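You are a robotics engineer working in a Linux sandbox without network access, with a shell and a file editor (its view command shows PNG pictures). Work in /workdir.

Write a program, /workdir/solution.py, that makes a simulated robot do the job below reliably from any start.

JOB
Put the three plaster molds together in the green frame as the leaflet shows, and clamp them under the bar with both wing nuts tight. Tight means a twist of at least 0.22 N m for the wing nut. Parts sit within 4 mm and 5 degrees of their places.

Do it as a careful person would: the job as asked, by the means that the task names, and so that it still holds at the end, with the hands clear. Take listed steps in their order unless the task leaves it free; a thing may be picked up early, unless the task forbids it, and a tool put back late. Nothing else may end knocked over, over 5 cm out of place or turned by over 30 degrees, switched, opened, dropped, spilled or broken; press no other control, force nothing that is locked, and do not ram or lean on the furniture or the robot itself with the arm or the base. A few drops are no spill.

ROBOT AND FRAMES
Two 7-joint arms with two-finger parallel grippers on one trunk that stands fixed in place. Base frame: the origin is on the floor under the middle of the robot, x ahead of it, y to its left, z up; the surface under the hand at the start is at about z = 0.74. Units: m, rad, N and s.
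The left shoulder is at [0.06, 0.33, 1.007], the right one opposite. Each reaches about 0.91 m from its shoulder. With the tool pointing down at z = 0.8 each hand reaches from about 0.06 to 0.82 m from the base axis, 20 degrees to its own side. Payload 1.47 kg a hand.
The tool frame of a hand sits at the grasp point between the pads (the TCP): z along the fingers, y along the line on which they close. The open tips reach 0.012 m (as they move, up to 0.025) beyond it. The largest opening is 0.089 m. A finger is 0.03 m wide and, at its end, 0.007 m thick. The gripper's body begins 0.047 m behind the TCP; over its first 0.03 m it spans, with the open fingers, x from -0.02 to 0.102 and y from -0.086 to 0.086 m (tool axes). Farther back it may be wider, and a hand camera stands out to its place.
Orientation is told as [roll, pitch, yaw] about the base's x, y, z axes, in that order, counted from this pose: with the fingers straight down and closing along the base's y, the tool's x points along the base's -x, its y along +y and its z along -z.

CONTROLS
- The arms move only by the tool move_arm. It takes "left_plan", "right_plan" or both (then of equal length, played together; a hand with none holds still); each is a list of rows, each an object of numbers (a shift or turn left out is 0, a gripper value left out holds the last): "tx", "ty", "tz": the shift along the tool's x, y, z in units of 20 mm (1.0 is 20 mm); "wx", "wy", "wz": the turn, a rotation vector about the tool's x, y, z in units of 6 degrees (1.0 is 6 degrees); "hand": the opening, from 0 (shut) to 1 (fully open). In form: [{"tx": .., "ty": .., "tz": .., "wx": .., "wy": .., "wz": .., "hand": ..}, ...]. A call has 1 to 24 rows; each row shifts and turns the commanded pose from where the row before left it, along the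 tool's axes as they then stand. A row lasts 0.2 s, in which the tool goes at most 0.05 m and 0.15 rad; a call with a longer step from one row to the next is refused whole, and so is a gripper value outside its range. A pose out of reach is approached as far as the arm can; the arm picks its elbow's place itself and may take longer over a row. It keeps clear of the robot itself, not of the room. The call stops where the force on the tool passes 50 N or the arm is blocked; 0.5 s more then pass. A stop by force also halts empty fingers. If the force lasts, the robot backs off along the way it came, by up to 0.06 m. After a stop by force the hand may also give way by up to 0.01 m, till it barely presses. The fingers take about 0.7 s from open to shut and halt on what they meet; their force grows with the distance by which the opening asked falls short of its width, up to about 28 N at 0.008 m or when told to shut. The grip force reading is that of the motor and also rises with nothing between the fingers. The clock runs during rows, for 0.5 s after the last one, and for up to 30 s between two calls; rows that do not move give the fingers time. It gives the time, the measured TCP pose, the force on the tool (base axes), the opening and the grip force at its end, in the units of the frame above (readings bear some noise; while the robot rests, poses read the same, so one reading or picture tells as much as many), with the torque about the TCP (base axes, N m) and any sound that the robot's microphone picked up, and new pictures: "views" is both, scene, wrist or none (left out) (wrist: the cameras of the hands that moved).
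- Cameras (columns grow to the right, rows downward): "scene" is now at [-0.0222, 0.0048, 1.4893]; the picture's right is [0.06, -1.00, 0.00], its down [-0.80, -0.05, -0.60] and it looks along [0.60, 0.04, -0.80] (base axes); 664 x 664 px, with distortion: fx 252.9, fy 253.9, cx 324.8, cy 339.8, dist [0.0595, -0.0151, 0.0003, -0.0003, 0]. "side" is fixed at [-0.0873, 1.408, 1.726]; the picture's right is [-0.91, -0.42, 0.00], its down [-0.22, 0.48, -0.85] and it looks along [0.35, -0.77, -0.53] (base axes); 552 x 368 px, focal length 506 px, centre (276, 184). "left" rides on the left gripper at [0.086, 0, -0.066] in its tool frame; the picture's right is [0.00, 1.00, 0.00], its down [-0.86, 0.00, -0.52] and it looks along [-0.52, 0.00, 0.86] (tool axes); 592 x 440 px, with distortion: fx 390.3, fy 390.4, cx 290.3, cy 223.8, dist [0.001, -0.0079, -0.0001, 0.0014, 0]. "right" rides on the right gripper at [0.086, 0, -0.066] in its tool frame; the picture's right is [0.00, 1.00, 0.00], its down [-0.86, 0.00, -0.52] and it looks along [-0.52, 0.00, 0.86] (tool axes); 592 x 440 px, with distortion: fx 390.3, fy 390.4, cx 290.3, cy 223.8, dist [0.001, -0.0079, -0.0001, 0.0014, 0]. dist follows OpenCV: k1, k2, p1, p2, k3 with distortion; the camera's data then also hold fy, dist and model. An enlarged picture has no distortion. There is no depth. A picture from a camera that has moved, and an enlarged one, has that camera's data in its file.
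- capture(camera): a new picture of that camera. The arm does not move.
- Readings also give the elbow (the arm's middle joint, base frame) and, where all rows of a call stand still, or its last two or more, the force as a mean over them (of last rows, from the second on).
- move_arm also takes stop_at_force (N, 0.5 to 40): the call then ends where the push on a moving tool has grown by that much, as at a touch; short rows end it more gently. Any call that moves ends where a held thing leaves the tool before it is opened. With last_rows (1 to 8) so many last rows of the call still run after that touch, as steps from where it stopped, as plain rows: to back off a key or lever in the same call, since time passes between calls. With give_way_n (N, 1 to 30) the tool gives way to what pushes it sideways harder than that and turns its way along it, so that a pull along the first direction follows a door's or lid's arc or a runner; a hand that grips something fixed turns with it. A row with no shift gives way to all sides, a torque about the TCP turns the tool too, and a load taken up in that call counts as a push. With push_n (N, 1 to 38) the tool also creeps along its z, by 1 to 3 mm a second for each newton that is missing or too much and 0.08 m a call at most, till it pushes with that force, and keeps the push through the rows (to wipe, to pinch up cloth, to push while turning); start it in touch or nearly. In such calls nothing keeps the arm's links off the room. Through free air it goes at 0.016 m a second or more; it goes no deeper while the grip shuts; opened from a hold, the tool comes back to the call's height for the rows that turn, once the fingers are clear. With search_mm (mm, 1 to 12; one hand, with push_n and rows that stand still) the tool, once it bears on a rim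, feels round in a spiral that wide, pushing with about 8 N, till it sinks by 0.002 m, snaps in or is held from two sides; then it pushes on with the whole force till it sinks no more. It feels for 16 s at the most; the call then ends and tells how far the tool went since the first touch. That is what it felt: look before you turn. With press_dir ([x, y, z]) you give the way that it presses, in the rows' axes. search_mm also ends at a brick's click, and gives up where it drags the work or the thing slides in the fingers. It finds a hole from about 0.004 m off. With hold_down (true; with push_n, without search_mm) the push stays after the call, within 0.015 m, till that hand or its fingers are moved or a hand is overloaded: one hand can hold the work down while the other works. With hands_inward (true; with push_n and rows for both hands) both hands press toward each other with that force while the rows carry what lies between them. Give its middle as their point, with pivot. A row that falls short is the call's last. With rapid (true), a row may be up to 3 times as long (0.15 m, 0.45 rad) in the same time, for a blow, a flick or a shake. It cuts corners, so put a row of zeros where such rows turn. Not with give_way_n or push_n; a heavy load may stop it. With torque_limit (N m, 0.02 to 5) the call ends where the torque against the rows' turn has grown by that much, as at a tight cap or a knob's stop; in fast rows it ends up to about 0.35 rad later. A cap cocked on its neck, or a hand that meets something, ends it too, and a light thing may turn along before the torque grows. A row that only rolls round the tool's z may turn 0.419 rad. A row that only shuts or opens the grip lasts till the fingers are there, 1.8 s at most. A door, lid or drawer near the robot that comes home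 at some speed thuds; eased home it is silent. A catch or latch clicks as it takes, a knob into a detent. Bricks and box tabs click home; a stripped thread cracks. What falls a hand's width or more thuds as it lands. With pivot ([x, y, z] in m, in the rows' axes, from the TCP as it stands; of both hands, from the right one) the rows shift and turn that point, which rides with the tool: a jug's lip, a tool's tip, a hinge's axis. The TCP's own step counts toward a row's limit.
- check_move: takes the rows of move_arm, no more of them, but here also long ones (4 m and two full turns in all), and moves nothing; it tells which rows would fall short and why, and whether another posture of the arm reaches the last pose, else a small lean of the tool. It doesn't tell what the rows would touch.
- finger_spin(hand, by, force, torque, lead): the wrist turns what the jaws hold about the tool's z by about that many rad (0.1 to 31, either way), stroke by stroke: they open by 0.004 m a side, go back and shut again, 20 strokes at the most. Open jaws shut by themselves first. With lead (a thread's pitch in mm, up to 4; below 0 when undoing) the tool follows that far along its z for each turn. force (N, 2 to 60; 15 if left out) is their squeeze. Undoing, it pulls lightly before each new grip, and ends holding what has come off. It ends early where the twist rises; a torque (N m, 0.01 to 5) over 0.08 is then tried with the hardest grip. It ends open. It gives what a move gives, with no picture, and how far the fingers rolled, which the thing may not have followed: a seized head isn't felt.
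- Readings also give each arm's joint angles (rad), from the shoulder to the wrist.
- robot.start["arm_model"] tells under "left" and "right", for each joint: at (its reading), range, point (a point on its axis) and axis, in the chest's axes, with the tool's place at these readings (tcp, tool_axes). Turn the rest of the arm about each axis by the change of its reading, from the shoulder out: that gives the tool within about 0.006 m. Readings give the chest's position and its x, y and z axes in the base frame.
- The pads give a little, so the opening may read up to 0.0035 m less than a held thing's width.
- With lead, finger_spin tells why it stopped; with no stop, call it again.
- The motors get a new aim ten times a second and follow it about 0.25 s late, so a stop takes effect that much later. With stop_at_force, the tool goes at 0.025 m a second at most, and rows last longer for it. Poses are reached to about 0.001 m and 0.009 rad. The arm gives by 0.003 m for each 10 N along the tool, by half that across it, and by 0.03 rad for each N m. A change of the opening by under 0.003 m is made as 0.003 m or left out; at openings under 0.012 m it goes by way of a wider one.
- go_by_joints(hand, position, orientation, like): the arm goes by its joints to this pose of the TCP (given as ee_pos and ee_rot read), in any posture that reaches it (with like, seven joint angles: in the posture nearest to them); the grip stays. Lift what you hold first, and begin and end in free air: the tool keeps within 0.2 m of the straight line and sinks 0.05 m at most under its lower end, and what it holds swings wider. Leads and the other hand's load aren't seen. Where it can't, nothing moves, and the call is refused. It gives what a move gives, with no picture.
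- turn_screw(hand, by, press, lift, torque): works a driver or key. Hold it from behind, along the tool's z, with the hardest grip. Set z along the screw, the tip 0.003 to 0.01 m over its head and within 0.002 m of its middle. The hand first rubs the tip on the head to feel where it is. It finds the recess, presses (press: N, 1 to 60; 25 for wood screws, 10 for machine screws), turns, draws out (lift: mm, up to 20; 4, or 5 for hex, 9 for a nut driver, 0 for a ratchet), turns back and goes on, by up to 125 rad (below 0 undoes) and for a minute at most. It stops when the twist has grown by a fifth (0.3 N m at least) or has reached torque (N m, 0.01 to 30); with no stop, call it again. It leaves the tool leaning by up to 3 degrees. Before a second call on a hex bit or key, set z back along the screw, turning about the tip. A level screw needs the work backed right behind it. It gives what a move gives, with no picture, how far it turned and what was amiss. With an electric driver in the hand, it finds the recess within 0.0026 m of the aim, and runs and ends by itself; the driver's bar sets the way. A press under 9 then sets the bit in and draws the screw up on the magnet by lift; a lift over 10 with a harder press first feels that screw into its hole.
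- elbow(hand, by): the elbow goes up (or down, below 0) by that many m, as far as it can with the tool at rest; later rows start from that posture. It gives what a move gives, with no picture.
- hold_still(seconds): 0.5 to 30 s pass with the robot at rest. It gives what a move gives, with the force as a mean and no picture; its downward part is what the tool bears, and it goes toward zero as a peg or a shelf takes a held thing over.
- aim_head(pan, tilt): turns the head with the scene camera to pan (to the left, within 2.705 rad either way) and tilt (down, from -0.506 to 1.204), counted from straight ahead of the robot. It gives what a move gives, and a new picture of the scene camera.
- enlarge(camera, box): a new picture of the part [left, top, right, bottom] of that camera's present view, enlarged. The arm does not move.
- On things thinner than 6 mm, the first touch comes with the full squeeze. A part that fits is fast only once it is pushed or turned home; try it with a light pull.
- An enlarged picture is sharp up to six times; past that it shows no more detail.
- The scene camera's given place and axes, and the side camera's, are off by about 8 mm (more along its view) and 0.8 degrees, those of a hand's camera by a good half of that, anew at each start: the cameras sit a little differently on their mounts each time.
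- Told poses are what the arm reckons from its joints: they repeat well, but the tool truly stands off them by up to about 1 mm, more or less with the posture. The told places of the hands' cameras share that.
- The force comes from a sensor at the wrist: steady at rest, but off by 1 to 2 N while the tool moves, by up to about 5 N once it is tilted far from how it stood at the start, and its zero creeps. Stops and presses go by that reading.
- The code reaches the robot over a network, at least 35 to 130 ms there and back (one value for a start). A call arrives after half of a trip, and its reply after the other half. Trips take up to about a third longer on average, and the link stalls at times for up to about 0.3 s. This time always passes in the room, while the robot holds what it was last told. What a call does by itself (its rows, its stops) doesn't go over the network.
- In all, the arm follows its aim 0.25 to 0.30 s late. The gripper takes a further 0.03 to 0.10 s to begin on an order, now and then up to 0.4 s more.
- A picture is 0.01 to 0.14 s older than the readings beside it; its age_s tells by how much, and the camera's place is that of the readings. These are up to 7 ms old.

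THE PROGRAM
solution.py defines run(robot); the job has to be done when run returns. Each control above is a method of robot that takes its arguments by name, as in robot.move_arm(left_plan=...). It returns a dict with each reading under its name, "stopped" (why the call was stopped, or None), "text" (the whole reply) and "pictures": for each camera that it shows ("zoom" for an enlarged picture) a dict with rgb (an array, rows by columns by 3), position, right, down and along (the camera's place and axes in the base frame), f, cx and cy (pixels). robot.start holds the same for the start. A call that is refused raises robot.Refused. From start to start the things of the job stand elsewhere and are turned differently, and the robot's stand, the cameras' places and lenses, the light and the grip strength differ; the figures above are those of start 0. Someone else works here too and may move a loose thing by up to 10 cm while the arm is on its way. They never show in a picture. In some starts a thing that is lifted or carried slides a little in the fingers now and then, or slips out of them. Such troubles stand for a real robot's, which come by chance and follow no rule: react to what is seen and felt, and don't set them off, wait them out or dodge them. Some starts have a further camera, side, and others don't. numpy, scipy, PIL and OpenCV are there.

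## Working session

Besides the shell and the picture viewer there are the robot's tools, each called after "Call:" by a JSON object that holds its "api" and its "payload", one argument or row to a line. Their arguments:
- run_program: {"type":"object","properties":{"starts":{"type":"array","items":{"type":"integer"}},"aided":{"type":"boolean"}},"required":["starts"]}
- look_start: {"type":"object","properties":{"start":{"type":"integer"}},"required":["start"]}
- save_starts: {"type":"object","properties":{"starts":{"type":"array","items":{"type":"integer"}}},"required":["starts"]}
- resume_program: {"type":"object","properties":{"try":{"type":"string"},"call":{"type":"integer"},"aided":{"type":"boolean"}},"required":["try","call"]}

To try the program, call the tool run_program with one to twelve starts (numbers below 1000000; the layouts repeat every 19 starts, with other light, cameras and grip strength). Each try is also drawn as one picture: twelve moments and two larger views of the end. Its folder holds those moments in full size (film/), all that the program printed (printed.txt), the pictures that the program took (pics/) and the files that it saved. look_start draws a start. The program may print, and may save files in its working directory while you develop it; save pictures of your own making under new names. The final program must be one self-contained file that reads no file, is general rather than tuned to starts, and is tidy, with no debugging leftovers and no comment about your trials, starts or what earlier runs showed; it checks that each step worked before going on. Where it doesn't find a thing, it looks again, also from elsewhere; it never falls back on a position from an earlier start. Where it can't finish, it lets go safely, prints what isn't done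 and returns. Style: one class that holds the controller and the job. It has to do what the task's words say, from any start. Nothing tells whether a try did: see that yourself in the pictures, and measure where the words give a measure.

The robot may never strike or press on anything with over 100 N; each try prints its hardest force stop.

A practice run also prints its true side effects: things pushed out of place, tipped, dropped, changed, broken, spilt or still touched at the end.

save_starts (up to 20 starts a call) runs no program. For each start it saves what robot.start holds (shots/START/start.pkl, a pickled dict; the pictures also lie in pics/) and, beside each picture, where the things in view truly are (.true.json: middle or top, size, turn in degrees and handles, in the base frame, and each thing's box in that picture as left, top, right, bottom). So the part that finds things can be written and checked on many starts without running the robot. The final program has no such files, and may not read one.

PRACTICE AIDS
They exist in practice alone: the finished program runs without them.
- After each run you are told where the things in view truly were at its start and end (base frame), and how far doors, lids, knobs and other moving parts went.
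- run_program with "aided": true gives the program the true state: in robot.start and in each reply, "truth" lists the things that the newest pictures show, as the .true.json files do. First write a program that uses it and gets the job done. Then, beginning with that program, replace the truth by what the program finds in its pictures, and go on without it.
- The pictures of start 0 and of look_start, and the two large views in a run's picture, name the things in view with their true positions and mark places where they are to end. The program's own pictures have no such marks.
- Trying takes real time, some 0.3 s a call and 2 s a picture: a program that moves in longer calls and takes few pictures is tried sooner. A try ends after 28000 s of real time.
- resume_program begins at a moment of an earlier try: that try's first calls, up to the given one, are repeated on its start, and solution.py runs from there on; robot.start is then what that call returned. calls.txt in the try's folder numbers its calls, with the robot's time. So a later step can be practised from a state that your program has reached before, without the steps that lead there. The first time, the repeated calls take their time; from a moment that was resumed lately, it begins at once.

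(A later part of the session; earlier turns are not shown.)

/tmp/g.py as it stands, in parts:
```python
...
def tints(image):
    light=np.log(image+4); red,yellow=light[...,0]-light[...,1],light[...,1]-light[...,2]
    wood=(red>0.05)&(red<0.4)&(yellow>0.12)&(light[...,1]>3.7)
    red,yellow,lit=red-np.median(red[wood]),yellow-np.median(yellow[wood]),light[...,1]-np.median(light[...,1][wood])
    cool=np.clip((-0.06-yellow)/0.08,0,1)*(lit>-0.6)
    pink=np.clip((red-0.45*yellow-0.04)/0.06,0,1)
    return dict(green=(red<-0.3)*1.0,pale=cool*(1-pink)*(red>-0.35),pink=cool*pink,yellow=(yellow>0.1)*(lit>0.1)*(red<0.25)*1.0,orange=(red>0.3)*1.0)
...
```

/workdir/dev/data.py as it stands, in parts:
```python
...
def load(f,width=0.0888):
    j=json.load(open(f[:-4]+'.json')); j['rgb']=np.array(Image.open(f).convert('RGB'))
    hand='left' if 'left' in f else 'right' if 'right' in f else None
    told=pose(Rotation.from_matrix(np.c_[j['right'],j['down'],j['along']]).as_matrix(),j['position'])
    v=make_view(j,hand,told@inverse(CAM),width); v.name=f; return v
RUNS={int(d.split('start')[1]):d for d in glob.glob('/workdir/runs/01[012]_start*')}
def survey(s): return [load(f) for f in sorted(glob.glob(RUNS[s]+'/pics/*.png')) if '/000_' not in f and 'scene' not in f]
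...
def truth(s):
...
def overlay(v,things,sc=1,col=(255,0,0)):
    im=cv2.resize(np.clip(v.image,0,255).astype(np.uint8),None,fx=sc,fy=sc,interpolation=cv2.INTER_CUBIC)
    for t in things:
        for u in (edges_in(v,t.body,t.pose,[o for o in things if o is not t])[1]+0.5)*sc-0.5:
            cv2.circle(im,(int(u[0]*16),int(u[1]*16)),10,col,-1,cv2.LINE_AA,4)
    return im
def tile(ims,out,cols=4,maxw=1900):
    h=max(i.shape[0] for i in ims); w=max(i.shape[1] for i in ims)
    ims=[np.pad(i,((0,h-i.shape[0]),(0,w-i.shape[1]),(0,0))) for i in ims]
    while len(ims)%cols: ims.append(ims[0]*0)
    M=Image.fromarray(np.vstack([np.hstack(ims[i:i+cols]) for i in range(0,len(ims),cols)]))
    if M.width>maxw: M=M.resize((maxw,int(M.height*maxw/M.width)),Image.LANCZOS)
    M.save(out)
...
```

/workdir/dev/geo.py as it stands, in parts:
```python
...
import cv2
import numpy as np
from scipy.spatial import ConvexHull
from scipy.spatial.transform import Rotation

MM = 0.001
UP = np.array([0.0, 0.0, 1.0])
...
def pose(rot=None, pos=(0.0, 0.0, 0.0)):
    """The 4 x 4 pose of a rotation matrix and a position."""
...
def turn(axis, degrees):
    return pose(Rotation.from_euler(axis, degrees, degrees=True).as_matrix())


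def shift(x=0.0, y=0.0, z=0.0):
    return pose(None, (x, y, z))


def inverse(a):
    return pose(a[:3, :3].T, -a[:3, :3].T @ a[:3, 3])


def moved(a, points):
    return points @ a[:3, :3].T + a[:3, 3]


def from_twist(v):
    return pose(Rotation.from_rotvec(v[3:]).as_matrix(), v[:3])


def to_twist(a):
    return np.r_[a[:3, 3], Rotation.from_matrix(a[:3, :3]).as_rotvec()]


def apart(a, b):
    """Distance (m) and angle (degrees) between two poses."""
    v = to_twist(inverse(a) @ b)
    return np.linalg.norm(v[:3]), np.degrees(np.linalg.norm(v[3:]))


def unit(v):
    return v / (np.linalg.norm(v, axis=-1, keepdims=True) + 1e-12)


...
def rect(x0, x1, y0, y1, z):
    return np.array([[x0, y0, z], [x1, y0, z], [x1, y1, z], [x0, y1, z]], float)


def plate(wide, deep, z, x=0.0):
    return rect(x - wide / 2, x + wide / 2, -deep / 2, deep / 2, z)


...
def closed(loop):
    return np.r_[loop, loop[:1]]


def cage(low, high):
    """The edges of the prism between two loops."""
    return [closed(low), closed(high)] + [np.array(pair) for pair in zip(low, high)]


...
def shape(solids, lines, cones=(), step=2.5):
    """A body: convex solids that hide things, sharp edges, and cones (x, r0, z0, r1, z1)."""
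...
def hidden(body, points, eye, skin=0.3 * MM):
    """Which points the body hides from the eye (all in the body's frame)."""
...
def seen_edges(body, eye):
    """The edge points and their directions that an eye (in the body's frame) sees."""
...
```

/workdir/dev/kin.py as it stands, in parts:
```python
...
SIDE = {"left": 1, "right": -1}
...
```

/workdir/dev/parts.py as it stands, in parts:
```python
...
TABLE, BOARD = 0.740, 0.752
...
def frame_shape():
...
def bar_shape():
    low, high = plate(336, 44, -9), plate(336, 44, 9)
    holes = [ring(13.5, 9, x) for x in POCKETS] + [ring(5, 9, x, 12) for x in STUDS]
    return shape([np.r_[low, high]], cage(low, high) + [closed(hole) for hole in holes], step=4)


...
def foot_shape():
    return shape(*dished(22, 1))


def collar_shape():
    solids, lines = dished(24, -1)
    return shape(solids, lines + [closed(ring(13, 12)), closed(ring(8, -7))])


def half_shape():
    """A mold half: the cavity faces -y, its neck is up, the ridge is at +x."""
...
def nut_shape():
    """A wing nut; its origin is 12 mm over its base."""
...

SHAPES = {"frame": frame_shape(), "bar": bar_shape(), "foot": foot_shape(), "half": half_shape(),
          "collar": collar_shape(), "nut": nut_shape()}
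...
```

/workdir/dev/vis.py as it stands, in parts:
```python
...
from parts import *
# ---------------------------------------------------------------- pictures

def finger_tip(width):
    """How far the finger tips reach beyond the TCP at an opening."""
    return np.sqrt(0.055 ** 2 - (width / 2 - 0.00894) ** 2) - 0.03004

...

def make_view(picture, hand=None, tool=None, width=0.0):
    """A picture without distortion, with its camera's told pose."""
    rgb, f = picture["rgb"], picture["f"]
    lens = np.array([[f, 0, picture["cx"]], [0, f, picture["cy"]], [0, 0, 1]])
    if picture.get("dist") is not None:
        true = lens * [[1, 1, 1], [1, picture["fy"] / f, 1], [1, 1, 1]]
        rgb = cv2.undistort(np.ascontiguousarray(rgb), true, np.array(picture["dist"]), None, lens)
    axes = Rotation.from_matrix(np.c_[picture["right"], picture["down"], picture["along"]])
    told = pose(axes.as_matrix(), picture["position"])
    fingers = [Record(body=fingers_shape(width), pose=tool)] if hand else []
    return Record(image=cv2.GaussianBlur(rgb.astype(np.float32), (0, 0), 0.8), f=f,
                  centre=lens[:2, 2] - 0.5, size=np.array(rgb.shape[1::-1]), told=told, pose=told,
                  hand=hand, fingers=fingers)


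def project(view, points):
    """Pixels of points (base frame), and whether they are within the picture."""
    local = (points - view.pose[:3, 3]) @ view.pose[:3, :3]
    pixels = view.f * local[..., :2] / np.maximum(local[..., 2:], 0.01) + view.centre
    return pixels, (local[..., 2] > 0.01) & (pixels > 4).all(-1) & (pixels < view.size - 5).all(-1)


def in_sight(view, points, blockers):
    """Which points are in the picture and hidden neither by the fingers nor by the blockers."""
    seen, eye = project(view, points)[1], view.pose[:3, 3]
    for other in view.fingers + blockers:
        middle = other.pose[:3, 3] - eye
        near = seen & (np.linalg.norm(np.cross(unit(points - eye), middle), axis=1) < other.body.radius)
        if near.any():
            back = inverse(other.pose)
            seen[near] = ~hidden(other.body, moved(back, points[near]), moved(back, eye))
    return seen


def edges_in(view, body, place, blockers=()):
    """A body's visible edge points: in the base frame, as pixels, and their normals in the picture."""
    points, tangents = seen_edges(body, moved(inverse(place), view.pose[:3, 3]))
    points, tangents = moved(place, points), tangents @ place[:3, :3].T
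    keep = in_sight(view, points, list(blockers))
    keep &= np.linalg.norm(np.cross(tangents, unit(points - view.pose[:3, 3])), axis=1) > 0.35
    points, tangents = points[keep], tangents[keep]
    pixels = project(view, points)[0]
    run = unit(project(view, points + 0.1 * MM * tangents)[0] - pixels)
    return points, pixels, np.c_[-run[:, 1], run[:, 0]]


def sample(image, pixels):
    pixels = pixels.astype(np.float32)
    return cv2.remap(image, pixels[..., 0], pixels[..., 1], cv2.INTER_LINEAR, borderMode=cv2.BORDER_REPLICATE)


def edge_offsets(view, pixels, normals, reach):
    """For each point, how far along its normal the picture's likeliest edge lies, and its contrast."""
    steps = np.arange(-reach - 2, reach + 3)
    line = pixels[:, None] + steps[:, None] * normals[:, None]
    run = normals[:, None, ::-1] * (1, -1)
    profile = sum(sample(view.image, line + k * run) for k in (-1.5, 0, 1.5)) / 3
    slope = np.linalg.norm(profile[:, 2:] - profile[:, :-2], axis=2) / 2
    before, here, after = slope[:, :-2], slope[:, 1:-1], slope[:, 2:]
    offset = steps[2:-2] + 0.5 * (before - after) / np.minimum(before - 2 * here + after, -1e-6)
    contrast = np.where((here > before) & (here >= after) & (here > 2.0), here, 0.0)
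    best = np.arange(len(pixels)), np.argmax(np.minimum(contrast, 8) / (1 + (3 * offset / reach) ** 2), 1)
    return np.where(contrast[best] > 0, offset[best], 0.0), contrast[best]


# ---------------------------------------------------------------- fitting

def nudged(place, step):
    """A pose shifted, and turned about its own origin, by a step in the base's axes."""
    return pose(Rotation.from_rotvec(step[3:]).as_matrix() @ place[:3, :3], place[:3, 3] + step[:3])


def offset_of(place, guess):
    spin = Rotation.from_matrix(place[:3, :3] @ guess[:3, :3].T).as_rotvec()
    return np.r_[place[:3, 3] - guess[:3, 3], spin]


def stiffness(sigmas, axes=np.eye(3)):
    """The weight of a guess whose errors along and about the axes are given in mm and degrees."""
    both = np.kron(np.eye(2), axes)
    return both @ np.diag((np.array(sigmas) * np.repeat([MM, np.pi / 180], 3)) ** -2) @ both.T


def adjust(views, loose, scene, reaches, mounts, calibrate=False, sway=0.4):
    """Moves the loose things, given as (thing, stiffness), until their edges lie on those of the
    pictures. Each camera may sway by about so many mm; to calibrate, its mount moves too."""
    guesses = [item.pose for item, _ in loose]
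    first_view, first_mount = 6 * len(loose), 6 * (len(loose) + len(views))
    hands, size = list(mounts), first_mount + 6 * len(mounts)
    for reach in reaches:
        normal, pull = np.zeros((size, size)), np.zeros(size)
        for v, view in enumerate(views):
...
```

View /tmp/m.png

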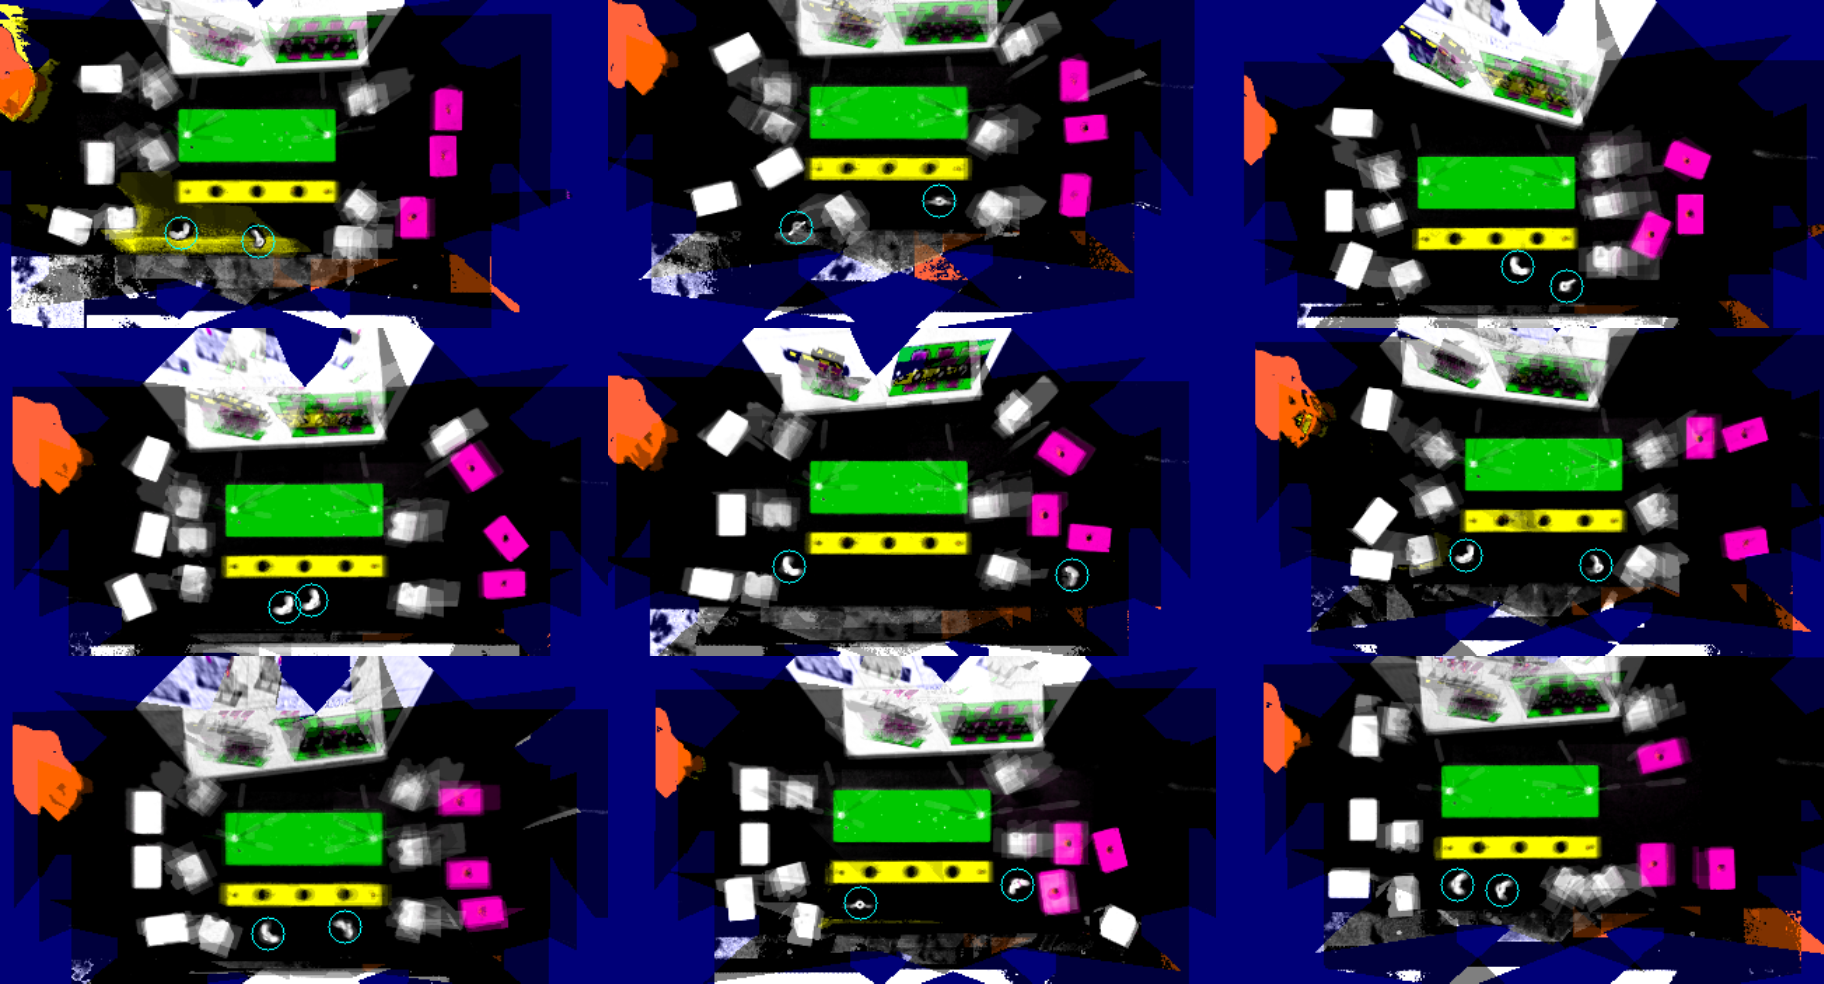

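```bash
cd /workdir/dev; python - <<'EOF'
t=open('parts.py').read()
t=t[:t.index('SHAPES = ')]+'''def board_shape():
    low, high = plate(780, 330, -12), plate(780, 330, 0)
    return shape([np.r_[low, high]], cage(low, high), step=8)


def leaflet_shape():
    """The leaflet leans back (+y) on its wedge."""
    face = np.array([[-213, 0, 0], [213, 0, 0], [213, 160, 256], [-213, 160, 256]], float)
    wedge = np.r_[rect(-205, 205, 2, 190, 0), [[-205, 95, 150], [205, 95, 150]]]
    return shape([np.r_[face, face + (0, 2, -1)], wedge], [closed(face)], step=8)


def kind_of(body, tint, count, rests=((0, 0),), twin=True):
    """A kind of thing. Its rests are turns about its x and y; a twin looks the same half a turn on."""
    return Record(body=body, tint=tint, count=count, rests=[turn("xy", rest) for rest in rests],
                  spins=[turn("z", a) for a in ((0, 180) if twin else (0,))])


ON_ANY_FACE = ((0, 0), (180, 0), (90, 0), (0, 90), (-90, 0), (0, -90))
KINDS = {"frame": kind_of(frame_shape(), "green", 1),
         "board": kind_of(board_shape(), None, 1),
         "leaflet": kind_of(leaflet_shape(), "pale", 1, twin=False),
         "bar": kind_of(bar_shape(), "yellow", 1),
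         "foot": kind_of(foot_shape(), "pale", 3, ON_ANY_FACE[:4]),
         "half": kind_of(half_shape(), "pale", 6, ON_ANY_FACE, twin=False),
         "collar": kind_of(collar_shape(), "pink", 3, ON_ANY_FACE[:4]),
         "nut": kind_of(nut_shape(), "pale", 2, ((0, 0), (119, 0), (84, 0), (180, 0)))}


def thing(kind, place):
    return Record(kind=kind, body=KINDS[kind].body, pose=place)


def lowest(body, place):
    return moved(place, body.corners)[:, 2].min()


def set_on(body, rotation, x, y, z):
    """The pose of a body, so turned, that stands at (x, y) on a surface of height z."""
    return shift(x, y, z - lowest(body, rotation)) @ rotation
'''
open('parts.py','w').write(t)

t=open('vis.py').read()
t=t.replace('''    return Record(image=cv2.GaussianBlur(rgb.astype(np.float32), (0, 0), 0.8), f=f,
                  centre=lens[:2, 2] - 0.5, size=np.array(rgb.shape[1::-1]), told=told, pose=told,
                  hand=hand, fingers=fingers)
''','''    image = cv2.GaussianBlur(rgb.astype(np.float32), (0, 0), 0.8)
    return Record(image=image, tints=tints_of(image), f=f, centre=lens[:2, 2] - 0.5, hand=hand,
                  size=np.array(rgb.shape[1::-1]), told=told, pose=told, fingers=fingers)
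''')
t=t.replace('''def make_view(''','''def tints_of(image):
    """Maps (0 to 255) of the things' colours, judged against the wood of board and table."""
    light = np.log(image + 4)
    red, yellow, lit = light[..., 0] - light[..., 1], light[..., 1] - light[..., 2], light[..., 1]
    wood = (red > 0.05) & (red < 0.4) & (yellow > 0.12) & (lit > 3.7)
    usual = [np.median(m[wood]) for m in (red, yellow, lit)] if wood.mean() > 0.05 else (0.22, 0.26, 4.6)
    red, yellow, lit = red - usual[0], yellow - usual[1], lit - usual[2]
    cool = np.clip((-0.06 - yellow) / 0.08, 0, 1) * (lit > -0.6)
    pink = np.clip((red - 0.45 * yellow - 0.04) / 0.06, 0, 1)
    white = np.clip((-0.02 - yellow) / 0.04, 0, 1) * np.clip((lit - 0.1) / 0.2, 0, 1)
    maps = {"green": (red < -0.27) & (yellow > -0.35), "pink": cool * pink,
            "pale": np.maximum(cool, white) * (1 - pink) * (red > -0.35),
            "yellow": (yellow > 0.1) & (lit > 0.1) & (red < 0.25), "orange": (red > 0.3) & (yellow > 0.1)}
    return {name: (255 * m).astype(np.uint8) for name, m in maps.items()}


def make_view(''')
t=t[:t.index('def adjust(')]+'''def adjust(views, loose, scene, reaches, sway=0.0, mounts=None):
    """Moves the loose things, given as (thing, stiffness), until their edges lie on those of the
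    pictures. Each camera may sway by about so many mm; given mounts are calibrated too."""
    guesses, sways = [item.pose for item, _ in loose], [np.eye(4)] * len(views)
    hands, bases = list(mounts or ()), [view.pose for view in views]
    size = 6 * (len(loose) + len(views) + len(hands))
    for reach in reaches:
        normal, pull = np.zeros((size, size)), np.zeros(size)
        for v, view in enumerate(views):
            cameras = [len(loose) + v] + ([len(loose) + len(views) + hands.index(view.hand)] if hands else [])
            for k, (item, _) in enumerate(loose):
                points, pixels, normals = edges_in(view, item, scene)
                if len(points) < 12:
                    continue
                offset, contrast = edge_offsets(view, pixels, normals, reach)
                weight = 0.04 * np.minimum(contrast, 8) / (1 + (4 * offset / reach) ** 2) ** 2
                local = moved(inverse(view.pose), points)
                push = view.f / local[:, 2:] * np.c_[normals, -(normals * local[:, :2]).sum(1) / local[:, 2]]
                camera, push = -np.c_[push, np.cross(local, push)], push @ view.pose[:3, :3].T
                jacobian = np.c_[push, np.cross(points - item.pose[:3, 3], push), np.tile(camera, len(cameras))]
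                at = np.add.outer(6 * np.array([k] + cameras), np.arange(6)).ravel()
                normal[np.ix_(at, at)] += jacobian.T @ (jacobian * weight[:, None])
                pull[at] += jacobian.T @ (weight * offset)
        priors = [(offset_of(item.pose, guess), stiff) for (item, stiff), guess in zip(loose, guesses)]
        priors += [(to_twist(s), stiffness(np.repeat([sway, sway / 8], 3) + 1e-4)) for s in sways]
        priors += [(to_twist(mounts[hand]), stiffness(np.repeat([7, 0.6], 3))) for hand in hands]
        for k, (offset, stiff) in enumerate(priors):
            normal[6 * k:6 * k + 6, 6 * k:6 * k + 6] += stiff
            pull[6 * k:6 * k + 6] -= stiff @ offset
        steps = iter(np.linalg.solve(normal, pull).reshape(-1, 6))
        for item, _ in loose:
            item.pose = nudged(item.pose, next(steps))
        sways = [s @ from_twist(next(steps)) for s in sways]
        for hand in hands:
            mounts[hand] = mounts[hand] @ from_twist(next(steps))
        for view, base, s in zip(views, bases, sways):
            view.pose = (view.told @ mounts[view.hand] if hands else base) @ s


def rate(views, item, scene):
    """How well the pictures bear a thing out: the shares of its edges and of its colour that
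    they show, and the length of edge (m) that is in sight."""
    hits, colours, tint = [np.zeros(0)], [np.zeros(0)], KINDS[item.kind].tint
    for view in views:
        points, pixels, normals = edges_in(view, item, scene)
        if len(points) >= 12:
            slack = max(0.8, 0.6 * MM * view.f / np.linalg.norm(item.pose[:3, 3] - view.pose[:3, 3]))
            offset, contrast = edge_offsets(view, pixels, normals, int(2 * slack) + 2)
            hits.append(np.minimum(contrast / 4, 1) * np.exp(-0.5 * (offset / slack) ** 2))
            inward = pixels + 3 * unit(pixels.mean(0) - pixels)
            colours.append(sample(view.tints[tint], inward[None])[0] / 255 if tint else np.ones(1))
    hits, colours = np.concatenate(hits), np.concatenate(colours)
    return Record(edges=hits.sum() / (len(hits) + 1), colour=colours.sum() / (len(colours) + 1),
                  length=len(hits) * item.body.step)


# ---------------------------------------------------------------- searching

def outline_mask(view, items):
    mask = np.zeros(view.size[::-1], np.uint8)
    for item in items:
        for solid in item.body.solids:
            pixels = project(view, moved(item.pose, solid))[0].clip(-2000, 3000)
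            cv2.fillConvexPoly(mask, cv2.convexHull(pixels.astype(np.int32)), 1)
    return cv2.dilate(mask, np.ones((7, 7), np.uint8))


def colour_map(views, tint, height, scene):
    """Over MAP at that height: the share of the views that show a colour which the scene doesn't explain."""
    votes, voters = 0.0, 0.0
    alike = [item for item in scene if KINDS[item.kind].tint == tint]
    others = [item for item in scene if KINDS[item.kind].tint not in (tint, None)]
    for view in views:
        clear = 1.0 - outline_mask(view, view.fingers + alike)
        vote = clear * view.tints[tint] / 255
        layers = np.dstack([vote, np.where(outline_mask(view, others), vote, clear)]).astype(np.float32)
        pixels, inside = project(view, MAP + height * UP)
        flat = sample(layers, pixels) * inside[..., None]
        votes, voters = votes + flat[..., 0], voters + flat[..., 1]
    return votes / (voters + 0.3)


def edge_fields(view, middle, scale, half):
    """Around a pixel, rescaled: for each of 8 directions, how near (0 to 100) an edge runs that way."""
    warp = np.c_[scale * np.eye(2), half - scale * middle]
    patch = cv2.warpAffine(view.image, warp, (2 * half, 2 * half), borderMode=cv2.BORDER_REPLICATE)
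    dx, dy = cv2.Sobel(patch, cv2.CV_32F, 1, 0), cv2.Sobel(patch, cv2.CV_32F, 0, 1)
    gain = 4 * max(1.0, scale)
    edges = cv2.Canny((gain * dx).astype(np.int16), (gain * dy).astype(np.int16), 60, 120, L2gradient=True)
    way = np.arctan2(2 * (dx * dy).sum(2), (dx * dx - dy * dy).sum(2)) * 4 / np.pi
    gaps = [cv2.distanceTransform(((edges == 0) | (np.abs((way - k + 4) % 8 - 4) > 0.9)).astype(np.uint8),
                                  cv2.DIST_L2, 3) for k in range(8)]
    return (100 / (1 + np.minimum(gaps, 99) ** 2 / 5)).astype(np.uint8)


def search(views, kind, spot, rotations, span, floors, scene):
    """For each rotation the best place of a thing near a spot, by its edges: (score, pose), best first."""
    body = KINDS[kind].body
    grain = 0.3 * MM + body.radius / 65
    steps = np.arange(-span, span + grain, 1.5 * grain)
    shifts = np.stack(np.meshgrid(steps, steps, np.array(floors) - floors[0]), -1).reshape(-1, 3)
    trials = [thing(kind, set_on(body, rotation, *spot[:2], floors[0])) for rotation in rotations]
    scores, centre = np.zeros((len(trials), len(shifts))), trials[0].pose[:3, 3]
    for view in views:
        middle = project(view, centre)[0]
        scale = moved(inverse(view.pose), centre)[2] / view.f / grain
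        slides = np.rint(scale * (project(view, centre + shifts)[0] - middle)).astype(int)
        wide, half = np.abs(slides).max(), int(1.4 * body.radius / grain)
        windows = sliding_window_view(edge_fields(view, middle, scale, half + wide), (2 * wide + 1,) * 2, (1, 2))
        for k, trial in enumerate(trials):
            _, pixels, normals = edges_in(view, trial, scene)
            at = np.rint(scale * (pixels - middle) + half).astype(int).clip(0, 2 * half - 1)
            way = np.rint(np.arctan2(normals[:, 1], normals[:, 0]) * 8 / np.pi).astype(int) % 8
            total = windows[way[::2], at[::2, 1], at[::2, 0]].sum(0, dtype=np.uint16)
            scores[k] += total[slides[:, 1] + wide, slides[:, 0] + wide] / 50 - 0.4 * len(at)
    found = [(row.max() * body.step, shift(*shifts[row.argmax()]) @ t.pose) for row, t in zip(scores, trials)]
    return sorted(found, key=lambda option: -option[0])


def turned_every_way(kind, rests):
    body, sweep = KINDS[kind].body, 360 / len(KINDS[kind].spins)
    step = np.degrees(4 * MM / body.radius + 0.04)
    return [turn("z", yaw) @ rest for rest in rests
            for yaw in np.arange(0, sweep if abs(rest[2]).max() > 0.999 else 360, step)]


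def differs(kind, a, b, degrees):
    return all(apart(a @ spin, b)[1] > degrees for spin in KINDS[kind].spins)


def recognise(views, kind, spot, rests, scene, span=0.028, floors=(TABLE, TABLE + 0.006, BOARD), tries=4):
    """The thing of a kind near a spot that the pictures bear out best, with its rating."""
    views = [view for view in views if in_sight(view, spot[None], scene)[0]]
    views.sort(key=lambda view: np.linalg.norm(project(view, spot)[0] - view.centre + (0, 40)))
    fitted, starts = [], []
    for _, place in search(views[:4], kind, spot, turned_every_way(kind, rests), span, floors, scene):
        if len(starts) < tries and all(differs(kind, place, other, 25) for other in starts):
            starts.append(place)
            item = thing(kind, place)
            adjust(views[:6], [(item, stiffness([10, 10, 5, 8, 8, 8]))], scene, (7, 6, 4, 3, 3))
            item.rating = rate(views[:6], item, scene)
            fitted.append(item)
    return fitted
'''
t=t.replace('''def edges_in(view, body, place, blockers=()):
    """A body's visible edge points: in the base frame, as pixels, and their normals in the picture."""
    points, tangents = seen_edges(body, moved(inverse(place), view.pose[:3, 3]))
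    points, tangents = moved(place, points), tangents @ place[:3, :3].T
    keep = in_sight(view, points, list(blockers))
    keep &= np.linalg.norm(np.cross(tangents, unit(points - view.pose[:3, 3])), axis=1) > 0.35
''','''def edges_in(view, item, scene):
    """A thing's visible edge points: in the base frame, as pixels, and their normals in the picture."""
    points, tangents = seen_edges(item.body, moved(inverse(item.pose), view.pose[:3, 3]))
    points, tangents = moved(item.pose, points), tangents @ item.pose[:3, :3].T
    keep = in_sight(view, points, [other for other in scene if other is not item])
    keep &= np.abs((tangents * unit(points - view.pose[:3, 3])).sum(1)) < 0.93
''')
t=t.replace('''    seen, eye = project(view, points)[1], view.pose[:3, 3]
    for other in view.fingers + blockers:
        middle = other.pose[:3, 3] - eye
        near = seen & (np.linalg.norm(np.cross(unit(points - eye), middle), axis=1) < other.body.radius)
        if near.any():
            back = inverse(other.pose)
            seen[near] = ~hidden(other.body, moved(back, points[near]), moved(back, eye))
    return seen
''','''    seen, eye = project(view, points)[1], view.pose[:3, 3]
    blockers = view.fingers + [item for item in blockers if item.kind != "board"]
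    middles = np.array([item.pose[:3, 3] - eye for item in blockers]).reshape(-1, 3)
    misses = (middles ** 2).sum(1)[:, None] - (middles @ unit(points - eye).T) ** 2
    for item, miss in zip(blockers, misses):
        near = seen & (miss < item.body.radius ** 2)
        if near.any():
            back = inverse(item.pose)
            seen[near] = ~hidden(item.body, moved(back, points[near]), moved(back, eye))
    return seen
''')
t=t.replace('''# ---------------------------------------------------------------- pictures
''','''# ---------------------------------------------------------------- pictures

MAP = np.stack(np.meshgrid(np.arange(0.12, 0.95, 0.003), np.arange(-0.75, 0.75, 0.003), 0.0), -1)[:, :, 0]

''')
open('vis.py','w').write(t)
t=open('geo.py').read()
t=t.replace("import numpy as np\n","import numpy as np\nfrom numpy.lib.stride_tricks import sliding_window_view\n")
open('geo.py','w').write(t)
t=open('data.py').read()
t=t.replace("edges_in(v,t.body,t.pose,[o for o in things if o is not t])","edges_in(v,t,things)")
open('data.py','w').write(t)
EOF
cat > /tmp/h.py <<'EOF'
from data import *
cal=pickle.load(open('/tmp/cal.pkl','rb'))
for s in map(int,sys.argv[1:]):
    V=survey(s); m,P,th=cal[s]
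    for v,p in zip(V,P): v.pose=p
    scene=[thing(k,p) for k,p in th if k in('frame','bar')]
    for k,c,yaw,tilt in truth(s):
        if k in ('frame','bar'): continue
        if k in('foot','collar') and tilt==0: continue
        t0=time.time(); R=recognise(V,k,c+(0.008,-0.006,0),KINDS[k].rests,scene)
        print(s,k,yaw,tilt,'%.1fs'%(time.time()-t0),' | '.join('d%.0f y%.0f t%.0f e%.2f c%.2f s%.2f'%(np.linalg.norm(r.pose[:3,3]-c)*1000,np.degrees(np.arctan2(r.pose[1,0],r.pose[0,0])),np.degrees(np.arccos(min(1,r.pose[2,2]))),r.rating.edges,r.rating.colour,(r.rating.edges-0.3)*r.rating.length) for r in R))
EOF
./py /tmp/h.py 22 19 36
```

```text
22 foot -110.0 13 1.2s d2 y68 t2 e0.51 c0.96 s0.90 | d5 y69 t178 e0.53 c0.90 s0.51 | d15 y119 t88 e0.39 c0.77 s0.20 | d37 y157 t91 e0.35 c0.83 s0.10
22 half 170.0 0 3.2s d2 y170 t0 e0.78 c0.95 s1.77 | d2 y-10 t180 e0.71 c0.95 s1.55 | d5 y80 t0 e0.51 c0.84 s0.75 | d2 y-10 t1 e0.54 c0.92 s0.96
22 half -105.0 90 3.2s d2 y-173 t90 e0.76 c0.90 s1.39 | d2 y39 t90 e0.59 c0.82 s1.06 | d2 y5 t90 e0.75 c0.88 s1.25 | d2 y-141 t90 e0.56 c0.84 s0.93
22 collar 129.0 8 0.8s d3 y130 t7 e0.91 c0.93 s0.98 | d3 y129 t174 e0.44 c0.96 s0.38 | d12 y-135 t90 e0.41 c0.83 s0.13 | d41 y39 t90 e0.36 c0.85 s0.07
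22 half -90.0 0 3.0s d1 y-90 t0 e0.77 c0.97 s1.46 | d1 y90 t180 e0.65 c0.96 s1.11 | d6 y126 t89 e0.36 c0.80 s0.20 | d1 y90 t0 e0.58 c0.95 s0.84
22 half 170.0 0 2.1s d3 y170 t0 e0.83 c0.93 s1.81 | d3 y-10 t180 e0.74 c0.93 s1.55 | d4 y80 t0 e0.52 c0.78 s0.79 | d7 y119 t91 e0.27 c0.72 s-0.11
22 half -10.0 0 1.9s d1 y-10 t0 e0.84 c0.93 s1.10 | d1 y170 t180 e0.76 c0.93 s0.92 | d4 y-6 t91 e0.39 c0.86 s0.20 | d7 y-101 t1 e0.49 c0.79 s0.37
22 half 82.0 0 1.5s d1 y82 t0 e0.78 c0.96 s1.64 | d1 y-98 t180 e0.67 c0.95 s1.21 | d1 y82 t179 e0.56 c0.94 s0.82 | d1 y-98 t0 e0.55 c0.94 s0.79
22 collar -178.0 9 0.6s d3 y3 t8 e0.87 c0.96 s1.21 | d7 y6 t180 e0.31 c0.92 s0.02 | d20 y94 t3 e0.45 c0.83 s0.26 | d18 y95 t177 e0.30 c0.70 s0.01
22 nut 152.0 119 0.8s d1 y152 t118 e0.72 c0.94 s0.65 | d2 y151 t91 e0.51 c0.87 s0.32 | d9 y9 t176 e0.41 c0.78 s0.16 | d11 y151 t178 e0.38 c0.77 s0.12
22 nut 135.0 119 0.7s d2 y135 t118 e0.71 c0.91 s0.62 | d3 y137 t90 e0.52 c0.84 s0.32 | d20 y93 t3 e0.37 c0.27 s0.09 | d10 y119 t177 e0.37 c0.72 s0.09
19 foot 30.0 11 1.0s d1 y29 t10 e0.82 c0.98 s2.21 | d1 y29 t169 e0.81 c0.97 s1.21 | d20 y66 t89 e0.34 c0.80 s0.07 | d18 y117 t177 e0.29 c0.59 s-0.02
19 half -90.0 0 2.7s d1 y-90 t0 e0.65 c0.90 s1.15 | d1 y90 t180 e0.58 c0.90 s0.93 | d1 y90 t0 e0.52 c0.91 s0.64 | d1 y-90 t180 e0.51 c0.92 s0.62
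19 half -66.0 0 3.2s d1 y-66 t1 e0.48 c0.78 s0.61 | d1 y113 t180 e0.44 c0.79 s0.50 | d1 y113 t1 e0.43 c0.85 s0.41 | d1 y-66 t179 e0.42 c0.85 s0.37
19 collar -175.0 9 0.8s d5 y5 t2 e0.50 c0.88 s0.30 | d6 y5 t177 e0.30 c0.91 s-0.00 | d19 y95 t176 e0.29 c0.53 s-0.02 | d18 y112 t91 e0.39 c0.71 s0.14
19 half -120.0 0 3.5s d2 y-121 t0 e0.71 c0.82 s1.54 | d2 y59 t180 e0.65 c0.86 s1.31 | d1 y59 t0 e0.60 c0.87 s1.13 | d1 y-121 t180 e0.58 c0.87 s1.08
19 half -31.0 0 2.8s d8 y-30 t0 e0.42 c0.78 s0.47 | d2 y150 t179 e0.40 c0.79 s0.39 | d4 y-119 t1 e0.34 c0.75 s0.14 | d1 y150 t1 e0.42 c0.82 s0.40
19 collar 90.0 23 0.6s d5 y90 t3 e0.39 c0.76 s0.22 | d6 y90 t176 e0.27 c0.78 s-0.10 | d25 y-40 t92 e0.22 c0.60 s-0.19 | d43 y5 t90 e0.24 c0.67 s-0.16
19 half -146.0 0 1.9s d2 y-146 t0 e0.75 c0.97 s1.38 | d1 y34 t180 e0.64 c0.96 s1.06 | d1 y-146 t180 e0.51 c0.98 s0.68 | d2 y34 t0 e0.52 c0.98 s0.68
19 half -123.0 0 1.7s d4 y-118 t0 e0.34 c0.90 s0.13 | d3 y59 t180 e0.39 c0.88 s0.34 | d3 y60 t0 e0.32 c0.90 s0.08 | d7 y144 t180 e0.30 c0.81 s0.00
19 collar -96.0 18 0.6s d3 y89 t1 e0.43 c0.86 s0.27 | d11 y89 t176 e0.28 c0.72 s-0.07 | d17 y141 t89 e0.29 c0.78 s-0.02 | d38 y175 t90 e0.25 c0.91 s-0.08
19 nut 128.0 0 0.5s d1 y127 t1 e0.71 c0.62 s0.49 | d1 y36 t1 e0.45 c0.46 s0.18 | d1 y94 t0 e0.45 c0.39 s0.18 | d1 y162 t0 e0.47 c0.49 s0.19
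19 nut -90.0 0 0.7s d1 y91 t2 e0.53 c0.63 s0.31 | d6 y93 t178 e0.37 c0.56 s0.10 | d7 y-66 t85 e0.33 c0.33 s0.05 | d6 y-104 t79 e0.30 c0.38 s-0.00
36 half -90.0 0 1.8s d1 y-90 t0 e0.78 c0.90 s1.50 | d1 y90 t180 e0.68 c0.91 s1.24 | d1 y90 t0 e0.60 c0.92 s0.85 | d1 y-90 t180 e0.59 c0.93 s0.90
36 half 28.0 0 2.5s d3 y28 t0 e0.78 c0.81 s1.75 | d3 y-152 t180 e0.69 c0.81 s1.42 | d3 y-152 t0 e0.56 c0.87 s0.98 | d5 y-62 t180 e0.49 c0.71 s0.69
36 half -75.0 0 1.8s d1 y-75 t0 e0.78 c1.00 s1.12 | d1 y105 t180 e0.71 c1.00 s0.99 | d6 y-165 t0 e0.50 c0.83 s0.49 | d6 y15 t180 e0.50 c0.84 s0.48
36 half 90.0 0 2.4s d2 y90 t0 e0.85 c0.92 s1.95 | d2 y-90 t180 e0.78 c0.90 s1.70 | d5 y-180 t1 e0.46 c0.77 s0.58 | d5 y0 t179 e0.45 c0.77 s0.57
36 half 171.0 0 1.7s d1 y171 t0 e0.82 c1.00 s0.83 | d1 y-9 t180 e0.74 c0.99 s0.72 | d6 y81 t180 e0.56 c0.85 s0.42 | d8 y168 t91 e0.42 c0.95 s0.21
36 half -25.0 90 0.9s d2 y-25 t91 e0.89 c0.99 s0.72 | d2 y155 t89 e0.88 c0.99 s0.69 | d9 y154 t90 e0.50 c0.89 s0.22 | d9 y-15 t90 e0.47 c0.91 s0.20
36 collar -75.0 14 0.9s d0 y105 t12 e0.81 c0.95 s1.12 | d10 y107 t178 e0.30 c0.86 s-0.01 | d23 y163 t90 e0.38 c0.69 s0.14 | d31 y167 t90 e0.19 c0.65 s-0.19
36 nut -90.0 0 1.3s d1 y90 t1 e0.73 c0.66 s0.62 | d1 y93 t179 e0.43 c0.53 s0.18 | d6 y64 t173 e0.37 c0.53 s0.09 | d1 y-90 t75 e0.42 c0.27 s0.17
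36 nut -59.0 119 0.8s d1 y-59 t119 e0.71 c0.91 s0.62 | d2 y-56 t88 e0.50 c0.78 s0.29 | d16 y107 t177 e0.36 c0.59 s0.07 | d11 y-113 t79 e0.36 c0.56 s0.08
```

```bash
cd /workdir/dev; cat > /tmp/i.py <<'EOF'
from data import *
cal=pickle.load(open('/tmp/cal.pkl','rb'))
for s in map(int,sys.argv[1:]):
    V=survey(s); m,P,th=cal[s]; th=[thing(k,p) for k,p in th]
    for v,p in zip(V,P):
        v.pose=p; print(s,v.name[-12:],to_twist(inverse(v.told@m[v.hand])@p)*1000,[round(float(r.edges),2) for r in [rate([v],t,th) for t in th] if r.length>0.1])
EOF
./py /tmp/i.py 19 30
```

```text
19 009_left.png [ 0.39 -0.42  0.32  0.49  0.07  0.86] [0.8, 0.85, 0.85, 0.8, 0.83, 0.81, 0.93, 0.73, 0.64]
19 012_left.png [-0.12  0.62  0.06 -1.01 -0.26 -0.3 ] [0.77, 0.85, 0.76, 0.89, 0.89, 0.91, 0.72]
19 014_left.png [-0.12  0.2   0.19 -0.2  -0.46  0.54] [0.86, 0.87, 0.87, 0.82, 0.85, 0.75]
19 017_left.png [-0.19  0.19 -0.01 -0.02 -0.09 -0.61] [0.82, 0.82, 0.9, 0.9, 0.71, 0.87, 0.7, 0.63, 0.68]
19 019_left.png [-0.09 -0.55 -0.4   0.51  0.41 -0.43] [0.82, 0.91, 0.84, 0.84, 0.96, 0.73, 0.67, 0.95, 0.76]
19 022_left.png [ 0.12 -0.06 -0.14  0.27  0.31 -0.05] [0.82, 0.77, 0.82, 0.74, 0.8, 0.96, 0.73]
19 26_right.png [-0.46  0.28  0.57 -0.68 -1.16 -0.06] [0.19, 0.43, 0.36, 0.24, 0.24, 0.11, 0.33, 0.22, 0.41]
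19 28_right.png [-0.11  0.44 -0.07 -0.89 -0.01 -0.57] [0.36, 0.26, 0.22, 0.6, 0.45]
19 31_right.png [ 0.19 -0.07  0.13  0.12  0.53 -0.04] [0.33, 0.26, 0.43]
19 33_right.png [ 0.41 -0.57 -0.69  0.87  0.56  1.21] [0.56, 0.78, 0.5, 0.59, 0.58, 0.58, 0.68, 0.55]
19 36_right.png [-0.02  0.14 -0.12  0.22 -0.14  0.12] [0.43, 0.69, 0.77, 0.2, 0.19, 0.22, 0.5, 0.48]
19 38_right.png [ 0.01 -0.23  0.19  0.41  0.19 -0.66] [0.28, 0.31, 0.37, 0.74, 0.47]
30 009_left.png [-0.    0.1   0.36 -0.16 -0.11  0.24] [0.61, 0.73, 0.81, 0.85, 0.63, 0.68, 0.74, 0.67, 0.54]
30 012_left.png [-0.1  -0.06 -0.08  0.02 -0.17 -0.04] [0.73, 0.72, 0.72, 0.66, 0.81, 0.81, 0.59, 0.7]
30 014_left.png [-0.    0.1   0.26 -0.07 -0.22  0.14] [0.73, 0.82, 0.67, 0.71, 0.89, 0.62, 0.81, 0.71]
30 017_left.png [-0.34  0.   -0.04  0.39 -0.18 -0.8 ] [0.78, 0.75, 0.87, 0.81, 0.7, 0.75, 0.86, 0.64, 0.68, 0.61, 0.61]
30 019_left.png [ 0.18 -0.39 -0.57  0.24  0.27  0.15] [0.85, 0.94, 0.76, 0.71, 0.79, 0.79, 0.71, 0.7]
30 022_left.png [ 0.26  0.25  0.09 -0.41  0.39  0.3 ] [0.8, 0.78, 0.75, 0.73, 0.68, 0.74, 0.86, 0.68]
30 26_right.png [-0.45  0.12  0.2  -0.57 -0.61 -0.98] [0.1, 0.26, 0.49, 0.38, 0.27, 0.09, 0.26, 0.18, 0.46, 0.45]
30 28_right.png [-0.1  -0.   -0.01  0.07 -0.34  0.06] [0.45, 0.29, 0.34, 0.2, 0.3, 0.16, 0.55, 0.35]
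30 31_right.png [ 0.06 -0.25  0.07  0.49 -0.15 -0.21] [0.38, 0.64, 0.35, 0.46, 0.47, 0.28, 0.36, 0.39]
30 33_right.png [ 0.18  0.29 -0.27 -0.58  0.58  0.66] [0.21, 0.48, 0.49, 0.41, 0.43, 0.5, 0.32, 0.28, 0.51]
30 36_right.png [ 0.62 -0.06  0.07  0.3   0.98  0.24] [0.28, 0.29, 0.54, 0.49, 0.37, 0.69, 0.26, 0.41]
30 38_right.png [-0.28 -0.1  -0.03  0.33 -0.56  0.23] [0.17, 0.28, 0.24, 0.45, 0.38, 0.35, 0.17, 0.43]
```

```bash
cd /workdir/dev; python - <<'EOF'
t=open('vis.py').read()
a=t.index('def edge_offsets'); b=t.index('# ---------------------------------------------------------------- fitting')
t=t[:a]+'''def edge_offsets(view, pixels, normals, reach):
    """For each point, how far along its normal the picture's likeliest edge lies, and its trust (0 to 1).
    With a long reach, the points first vote on a shift that they share."""
    steps = np.arange(-reach - 2, reach + 3)
    line = pixels[:, None] + steps[:, None] * normals[:, None]
    run = normals[:, None, ::-1] * (1, -1)
    profile = sum(sample(view.image, line + k * run) for k in (-1.5, 0, 1.5)) / 3
    slope = np.linalg.norm(profile[:, 2:] - profile[:, :-2], axis=2) / 2
    before, here, after = slope[:, :-2], slope[:, 1:-1], slope[:, 2:]
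    offset = steps[2:-2] + 0.5 * (before - after) / np.minimum(before - 2 * here + after, -1e-6)
    trust = np.where((here > before) & (here >= after) & (here > 2.0), np.minimum(here / 8, 1), 0.0)
    each, shared = np.arange(len(pixels)), 0.0
    if reach > 7:
        shifts = np.array([(u, v) for u in steps for v in steps if np.hypot(u, v) < reach])
        votes = cv2.GaussianBlur(trust * np.sqrt(here), (7, 1), 1.3)
        tally = votes[each, np.rint(shifts @ normals.T).astype(int) + reach].sum(1)
        shared = normals @ shifts[tally.argmax(), :, None]
    trust = trust / (1 + (3.5 * (offset - shared) / min(reach, 7)) ** 2)
    best = each, trust.argmax(1)
    return np.where(trust[best] > 0, offset[best], 0.0), trust[best]


'''+t[b:]
t=t.replace('''                offset, contrast = edge_offsets(view, pixels, normals, reach)
                weight = 0.04 * np.minimum(contrast, 8) / (1 + (4 * offset / reach) ** 2) ** 2
''','''                offset, trust = edge_offsets(view, pixels, normals, reach)
                weight = 0.3 * trust ** 2
''')
t=t.replace('''            slack = max(0.8, 0.6 * MM * view.f / np.linalg.norm(item.pose[:3, 3] - view.pose[:3, 3]))
            offset, contrast = edge_offsets(view, pixels, normals, int(2 * slack) + 2)
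            hits.append(np.minimum(contrast / 4, 1) * np.exp(-0.5 * (offset / slack) ** 2))
''','''            slack = max(0.8, 0.6 * MM * view.f / np.linalg.norm(item.pose[:3, 3] - view.pose[:3, 3]))
            offset, trust = edge_offsets(view, pixels, normals, min(7, int(3 * slack) + 2))
            hits.append(np.minimum(3 * trust, 1) * np.exp(-0.5 * (offset / slack) ** 2))
''')
open('vis.py','w').write(t)
EOF
cat > /tmp/cal.py <<'EOF'
from data import *
FLAT=stiffness([20,20,1,0.1,0.1,5])
out={}
for s in sorted(RUNS):
    V=survey(s); T=truth(s); t0=time.time(); mounts={h:np.eye(4) for h in SIDE}
    th=[thing(k,shift(*c)@turn('z',y)@shift(0,0.001*(k=='half'),0)) for k,c,y,t in T if t==0 and k!='nut']
    bar=[t for t in th if t.kind=='bar'][0]; fr=th[-1]
    adjust(V,[(bar,FLAT),(fr,FLAT)],[bar,fr],(20,16,12,10,7,5,4),0.4,mounts); m1={h:to_twist(m)*1000 for h,m in mounts.items()}
    adjust(V,[(t,FLAT) for t in th],th,(6,4,3,3),0.4,mounts)
    print(s,'%.1fs'%(time.time()-t0),*[to_twist(mounts[h])*1000 for h in SIDE],'d',max(abs(to_twist(mounts[h])*1000-m1[h]).max() for h in SIDE).round(1),'sup %.2f %.2f'%(rate(V[:6],bar,th).edges,rate(V[6:],bar,th).edges),(fr.pose[:3,3]-T[-1][1])*1000)
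    out[s]=(mounts,[v.pose for v in V],[(t.kind,t.pose) for t in th])
pickle.dump(out,open('/tmp/cal.pkl','wb'))
EOF
./py /tmp/cal.py
```

```text
8 2.9s [-4.33 -3.75 10.28  0.34  6.44 -2.79] [-7.21 -1.76 -1.07  2.2   8.06  0.8 ] d 2.3 sup 0.79 0.81 [ 1.19  0.32 -0.52]
19 3.0s [-0.48 -2.94  5.43  5.87 -3.7  -2.18] [ 1.58 -9.65 -1.37 -3.95 -0.67  0.42] d 1.7 sup 0.81 0.80 [ 0.3  -0.09 -0.37]
20 3.1s [ 2.85 -1.12 -1.75  1.97  1.32  0.51] [ 2.24  2.07 -0.08 -2.08  0.45 -3.48] d 1.1 sup 0.82 0.75 [ 0.36  0.24 -0.63]
21 4.0s [ 4.08  3.28 10.91  2.16  3.36  4.38] [-2.61 -1.89 -2.01 -4.61  0.17 -0.27] d 2.5 sup 0.80 0.74 [ 0.34  0.87 -0.46]
22 3.4s [-1.33  1.85 -4.    8.    0.93  2.6 ] [ 0.28  1.15  0.9   3.93 -1.53 -2.03] d 2.5 sup 0.70 0.74 [ 1.   -0.89 -0.64]
23 2.9s [ 4.53 -3.56 -2.41  9.09 -1.34  7.71] [ 0.13  2.75 -4.46  0.04 -1.55 -0.27] d 1.0 sup 0.82 0.69 [ 0.19 -0.33 -0.5 ]
24 3.0s [ 0.16 -4.46 -2.68 -7.15  5.72 -0.27] [-4.59 -2.66  3.29 -6.14  5.81 -1.8 ] d 2.8 sup 0.80 0.70 [ 0.06 -0.78 -0.87]
25 3.1s [-4.72  0.38 -8.23 -2.66  3.6   1.09] [ 1.8  -1.72 10.23 -6.43 -1.46 -6.85] d 3.0 sup 0.86 0.90 [ 0.43 -0.07 -0.62]
26 3.0s [-1.39  1.76  1.93 -0.69 -0.64 -9.02] [ 0.97  1.94 -0.93  1.52  2.8   6.46] d 2.9 sup 0.74 0.76 [-0.97 -0.51 -0.94]
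28 2.3s [-2.   -5.25 -3.93  1.65 -1.67 -8.33] [  2.97  -0.02 -10.09   0.96   1.35  -9.92] d 3.2 sup 0.74 0.78 [-0.61 -0.34 -0.55]
29 2.2s [ 0.26  2.23  8.29  4.43  0.04 -0.34] [ 0.35 -0.84 -7.91  5.14  0.06 -0.59] d 3.3 sup 0.83 0.72 [-1.58 -0.51 -0.95]
30 2.3s [-3.44  0.88  4.39  0.98  0.55 -3.93] [ 3.25 -3.71  8.98  5.   11.89  2.98] d 4.3 sup 0.67 0.79 [-0.1  -0.45 -0.56]
31 2.3s [ 3.9  -4.79  2.26  9.94 -2.05  8.86] [ 2.78  0.14 -1.21 -4.04  1.58 -2.91] d 2.0 sup 0.80 0.76 [ 0.17 -0.1  -0.55]
32 3.3s [ 3.36  0.17 -1.25 -4.06 10.61 -8.54] [-1.81 -2.25 -3.23  7.66 -3.55 -3.79] d 0.9 sup 0.82 0.83 [ 0.65 -0.07 -0.68]
33 3.3s [  5.26   2.7  -11.59   6.     9.19  -4.66] [-1.22  2.47  0.25 -3.83  2.61 -1.71] d 2.3 sup 0.82 0.82 [-0.16 -0.26 -0.8 ]
34 3.2s [ 2.71 -0.05 -1.35 -8.72  0.64 -0.1 ] [ -2.53  -0.52   1.33  -0.01   5.56 -11.88] d 3.0 sup 0.79 0.83 [-0.51 -0.44 -0.78]
35 3.4s [-2.1  -1.33  4.38  0.63 -4.84 -2.78] [  8.33  -0.36 -11.38  -1.99  -2.05   3.7 ] d 5.2 sup 0.76 0.77 [-0.2   1.01 -0.79]
36 3.1s [-3.2   0.36  1.68 -7.29  2.98 -4.43] [ 2.12  2.21  8.8   4.98 -2.86  6.27] d 4.6 sup 0.81 0.77 [-1.1   0.95 -0.64]
37 3.3s [-0.85  2.44  1.87 -6.43 -6.41 -6.94] [ -2.54  -0.1  -10.85  -6.18   3.55   2.53] d 2.2 sup 0.84 0.68 [ 1.66  0.03 -0.67]
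```

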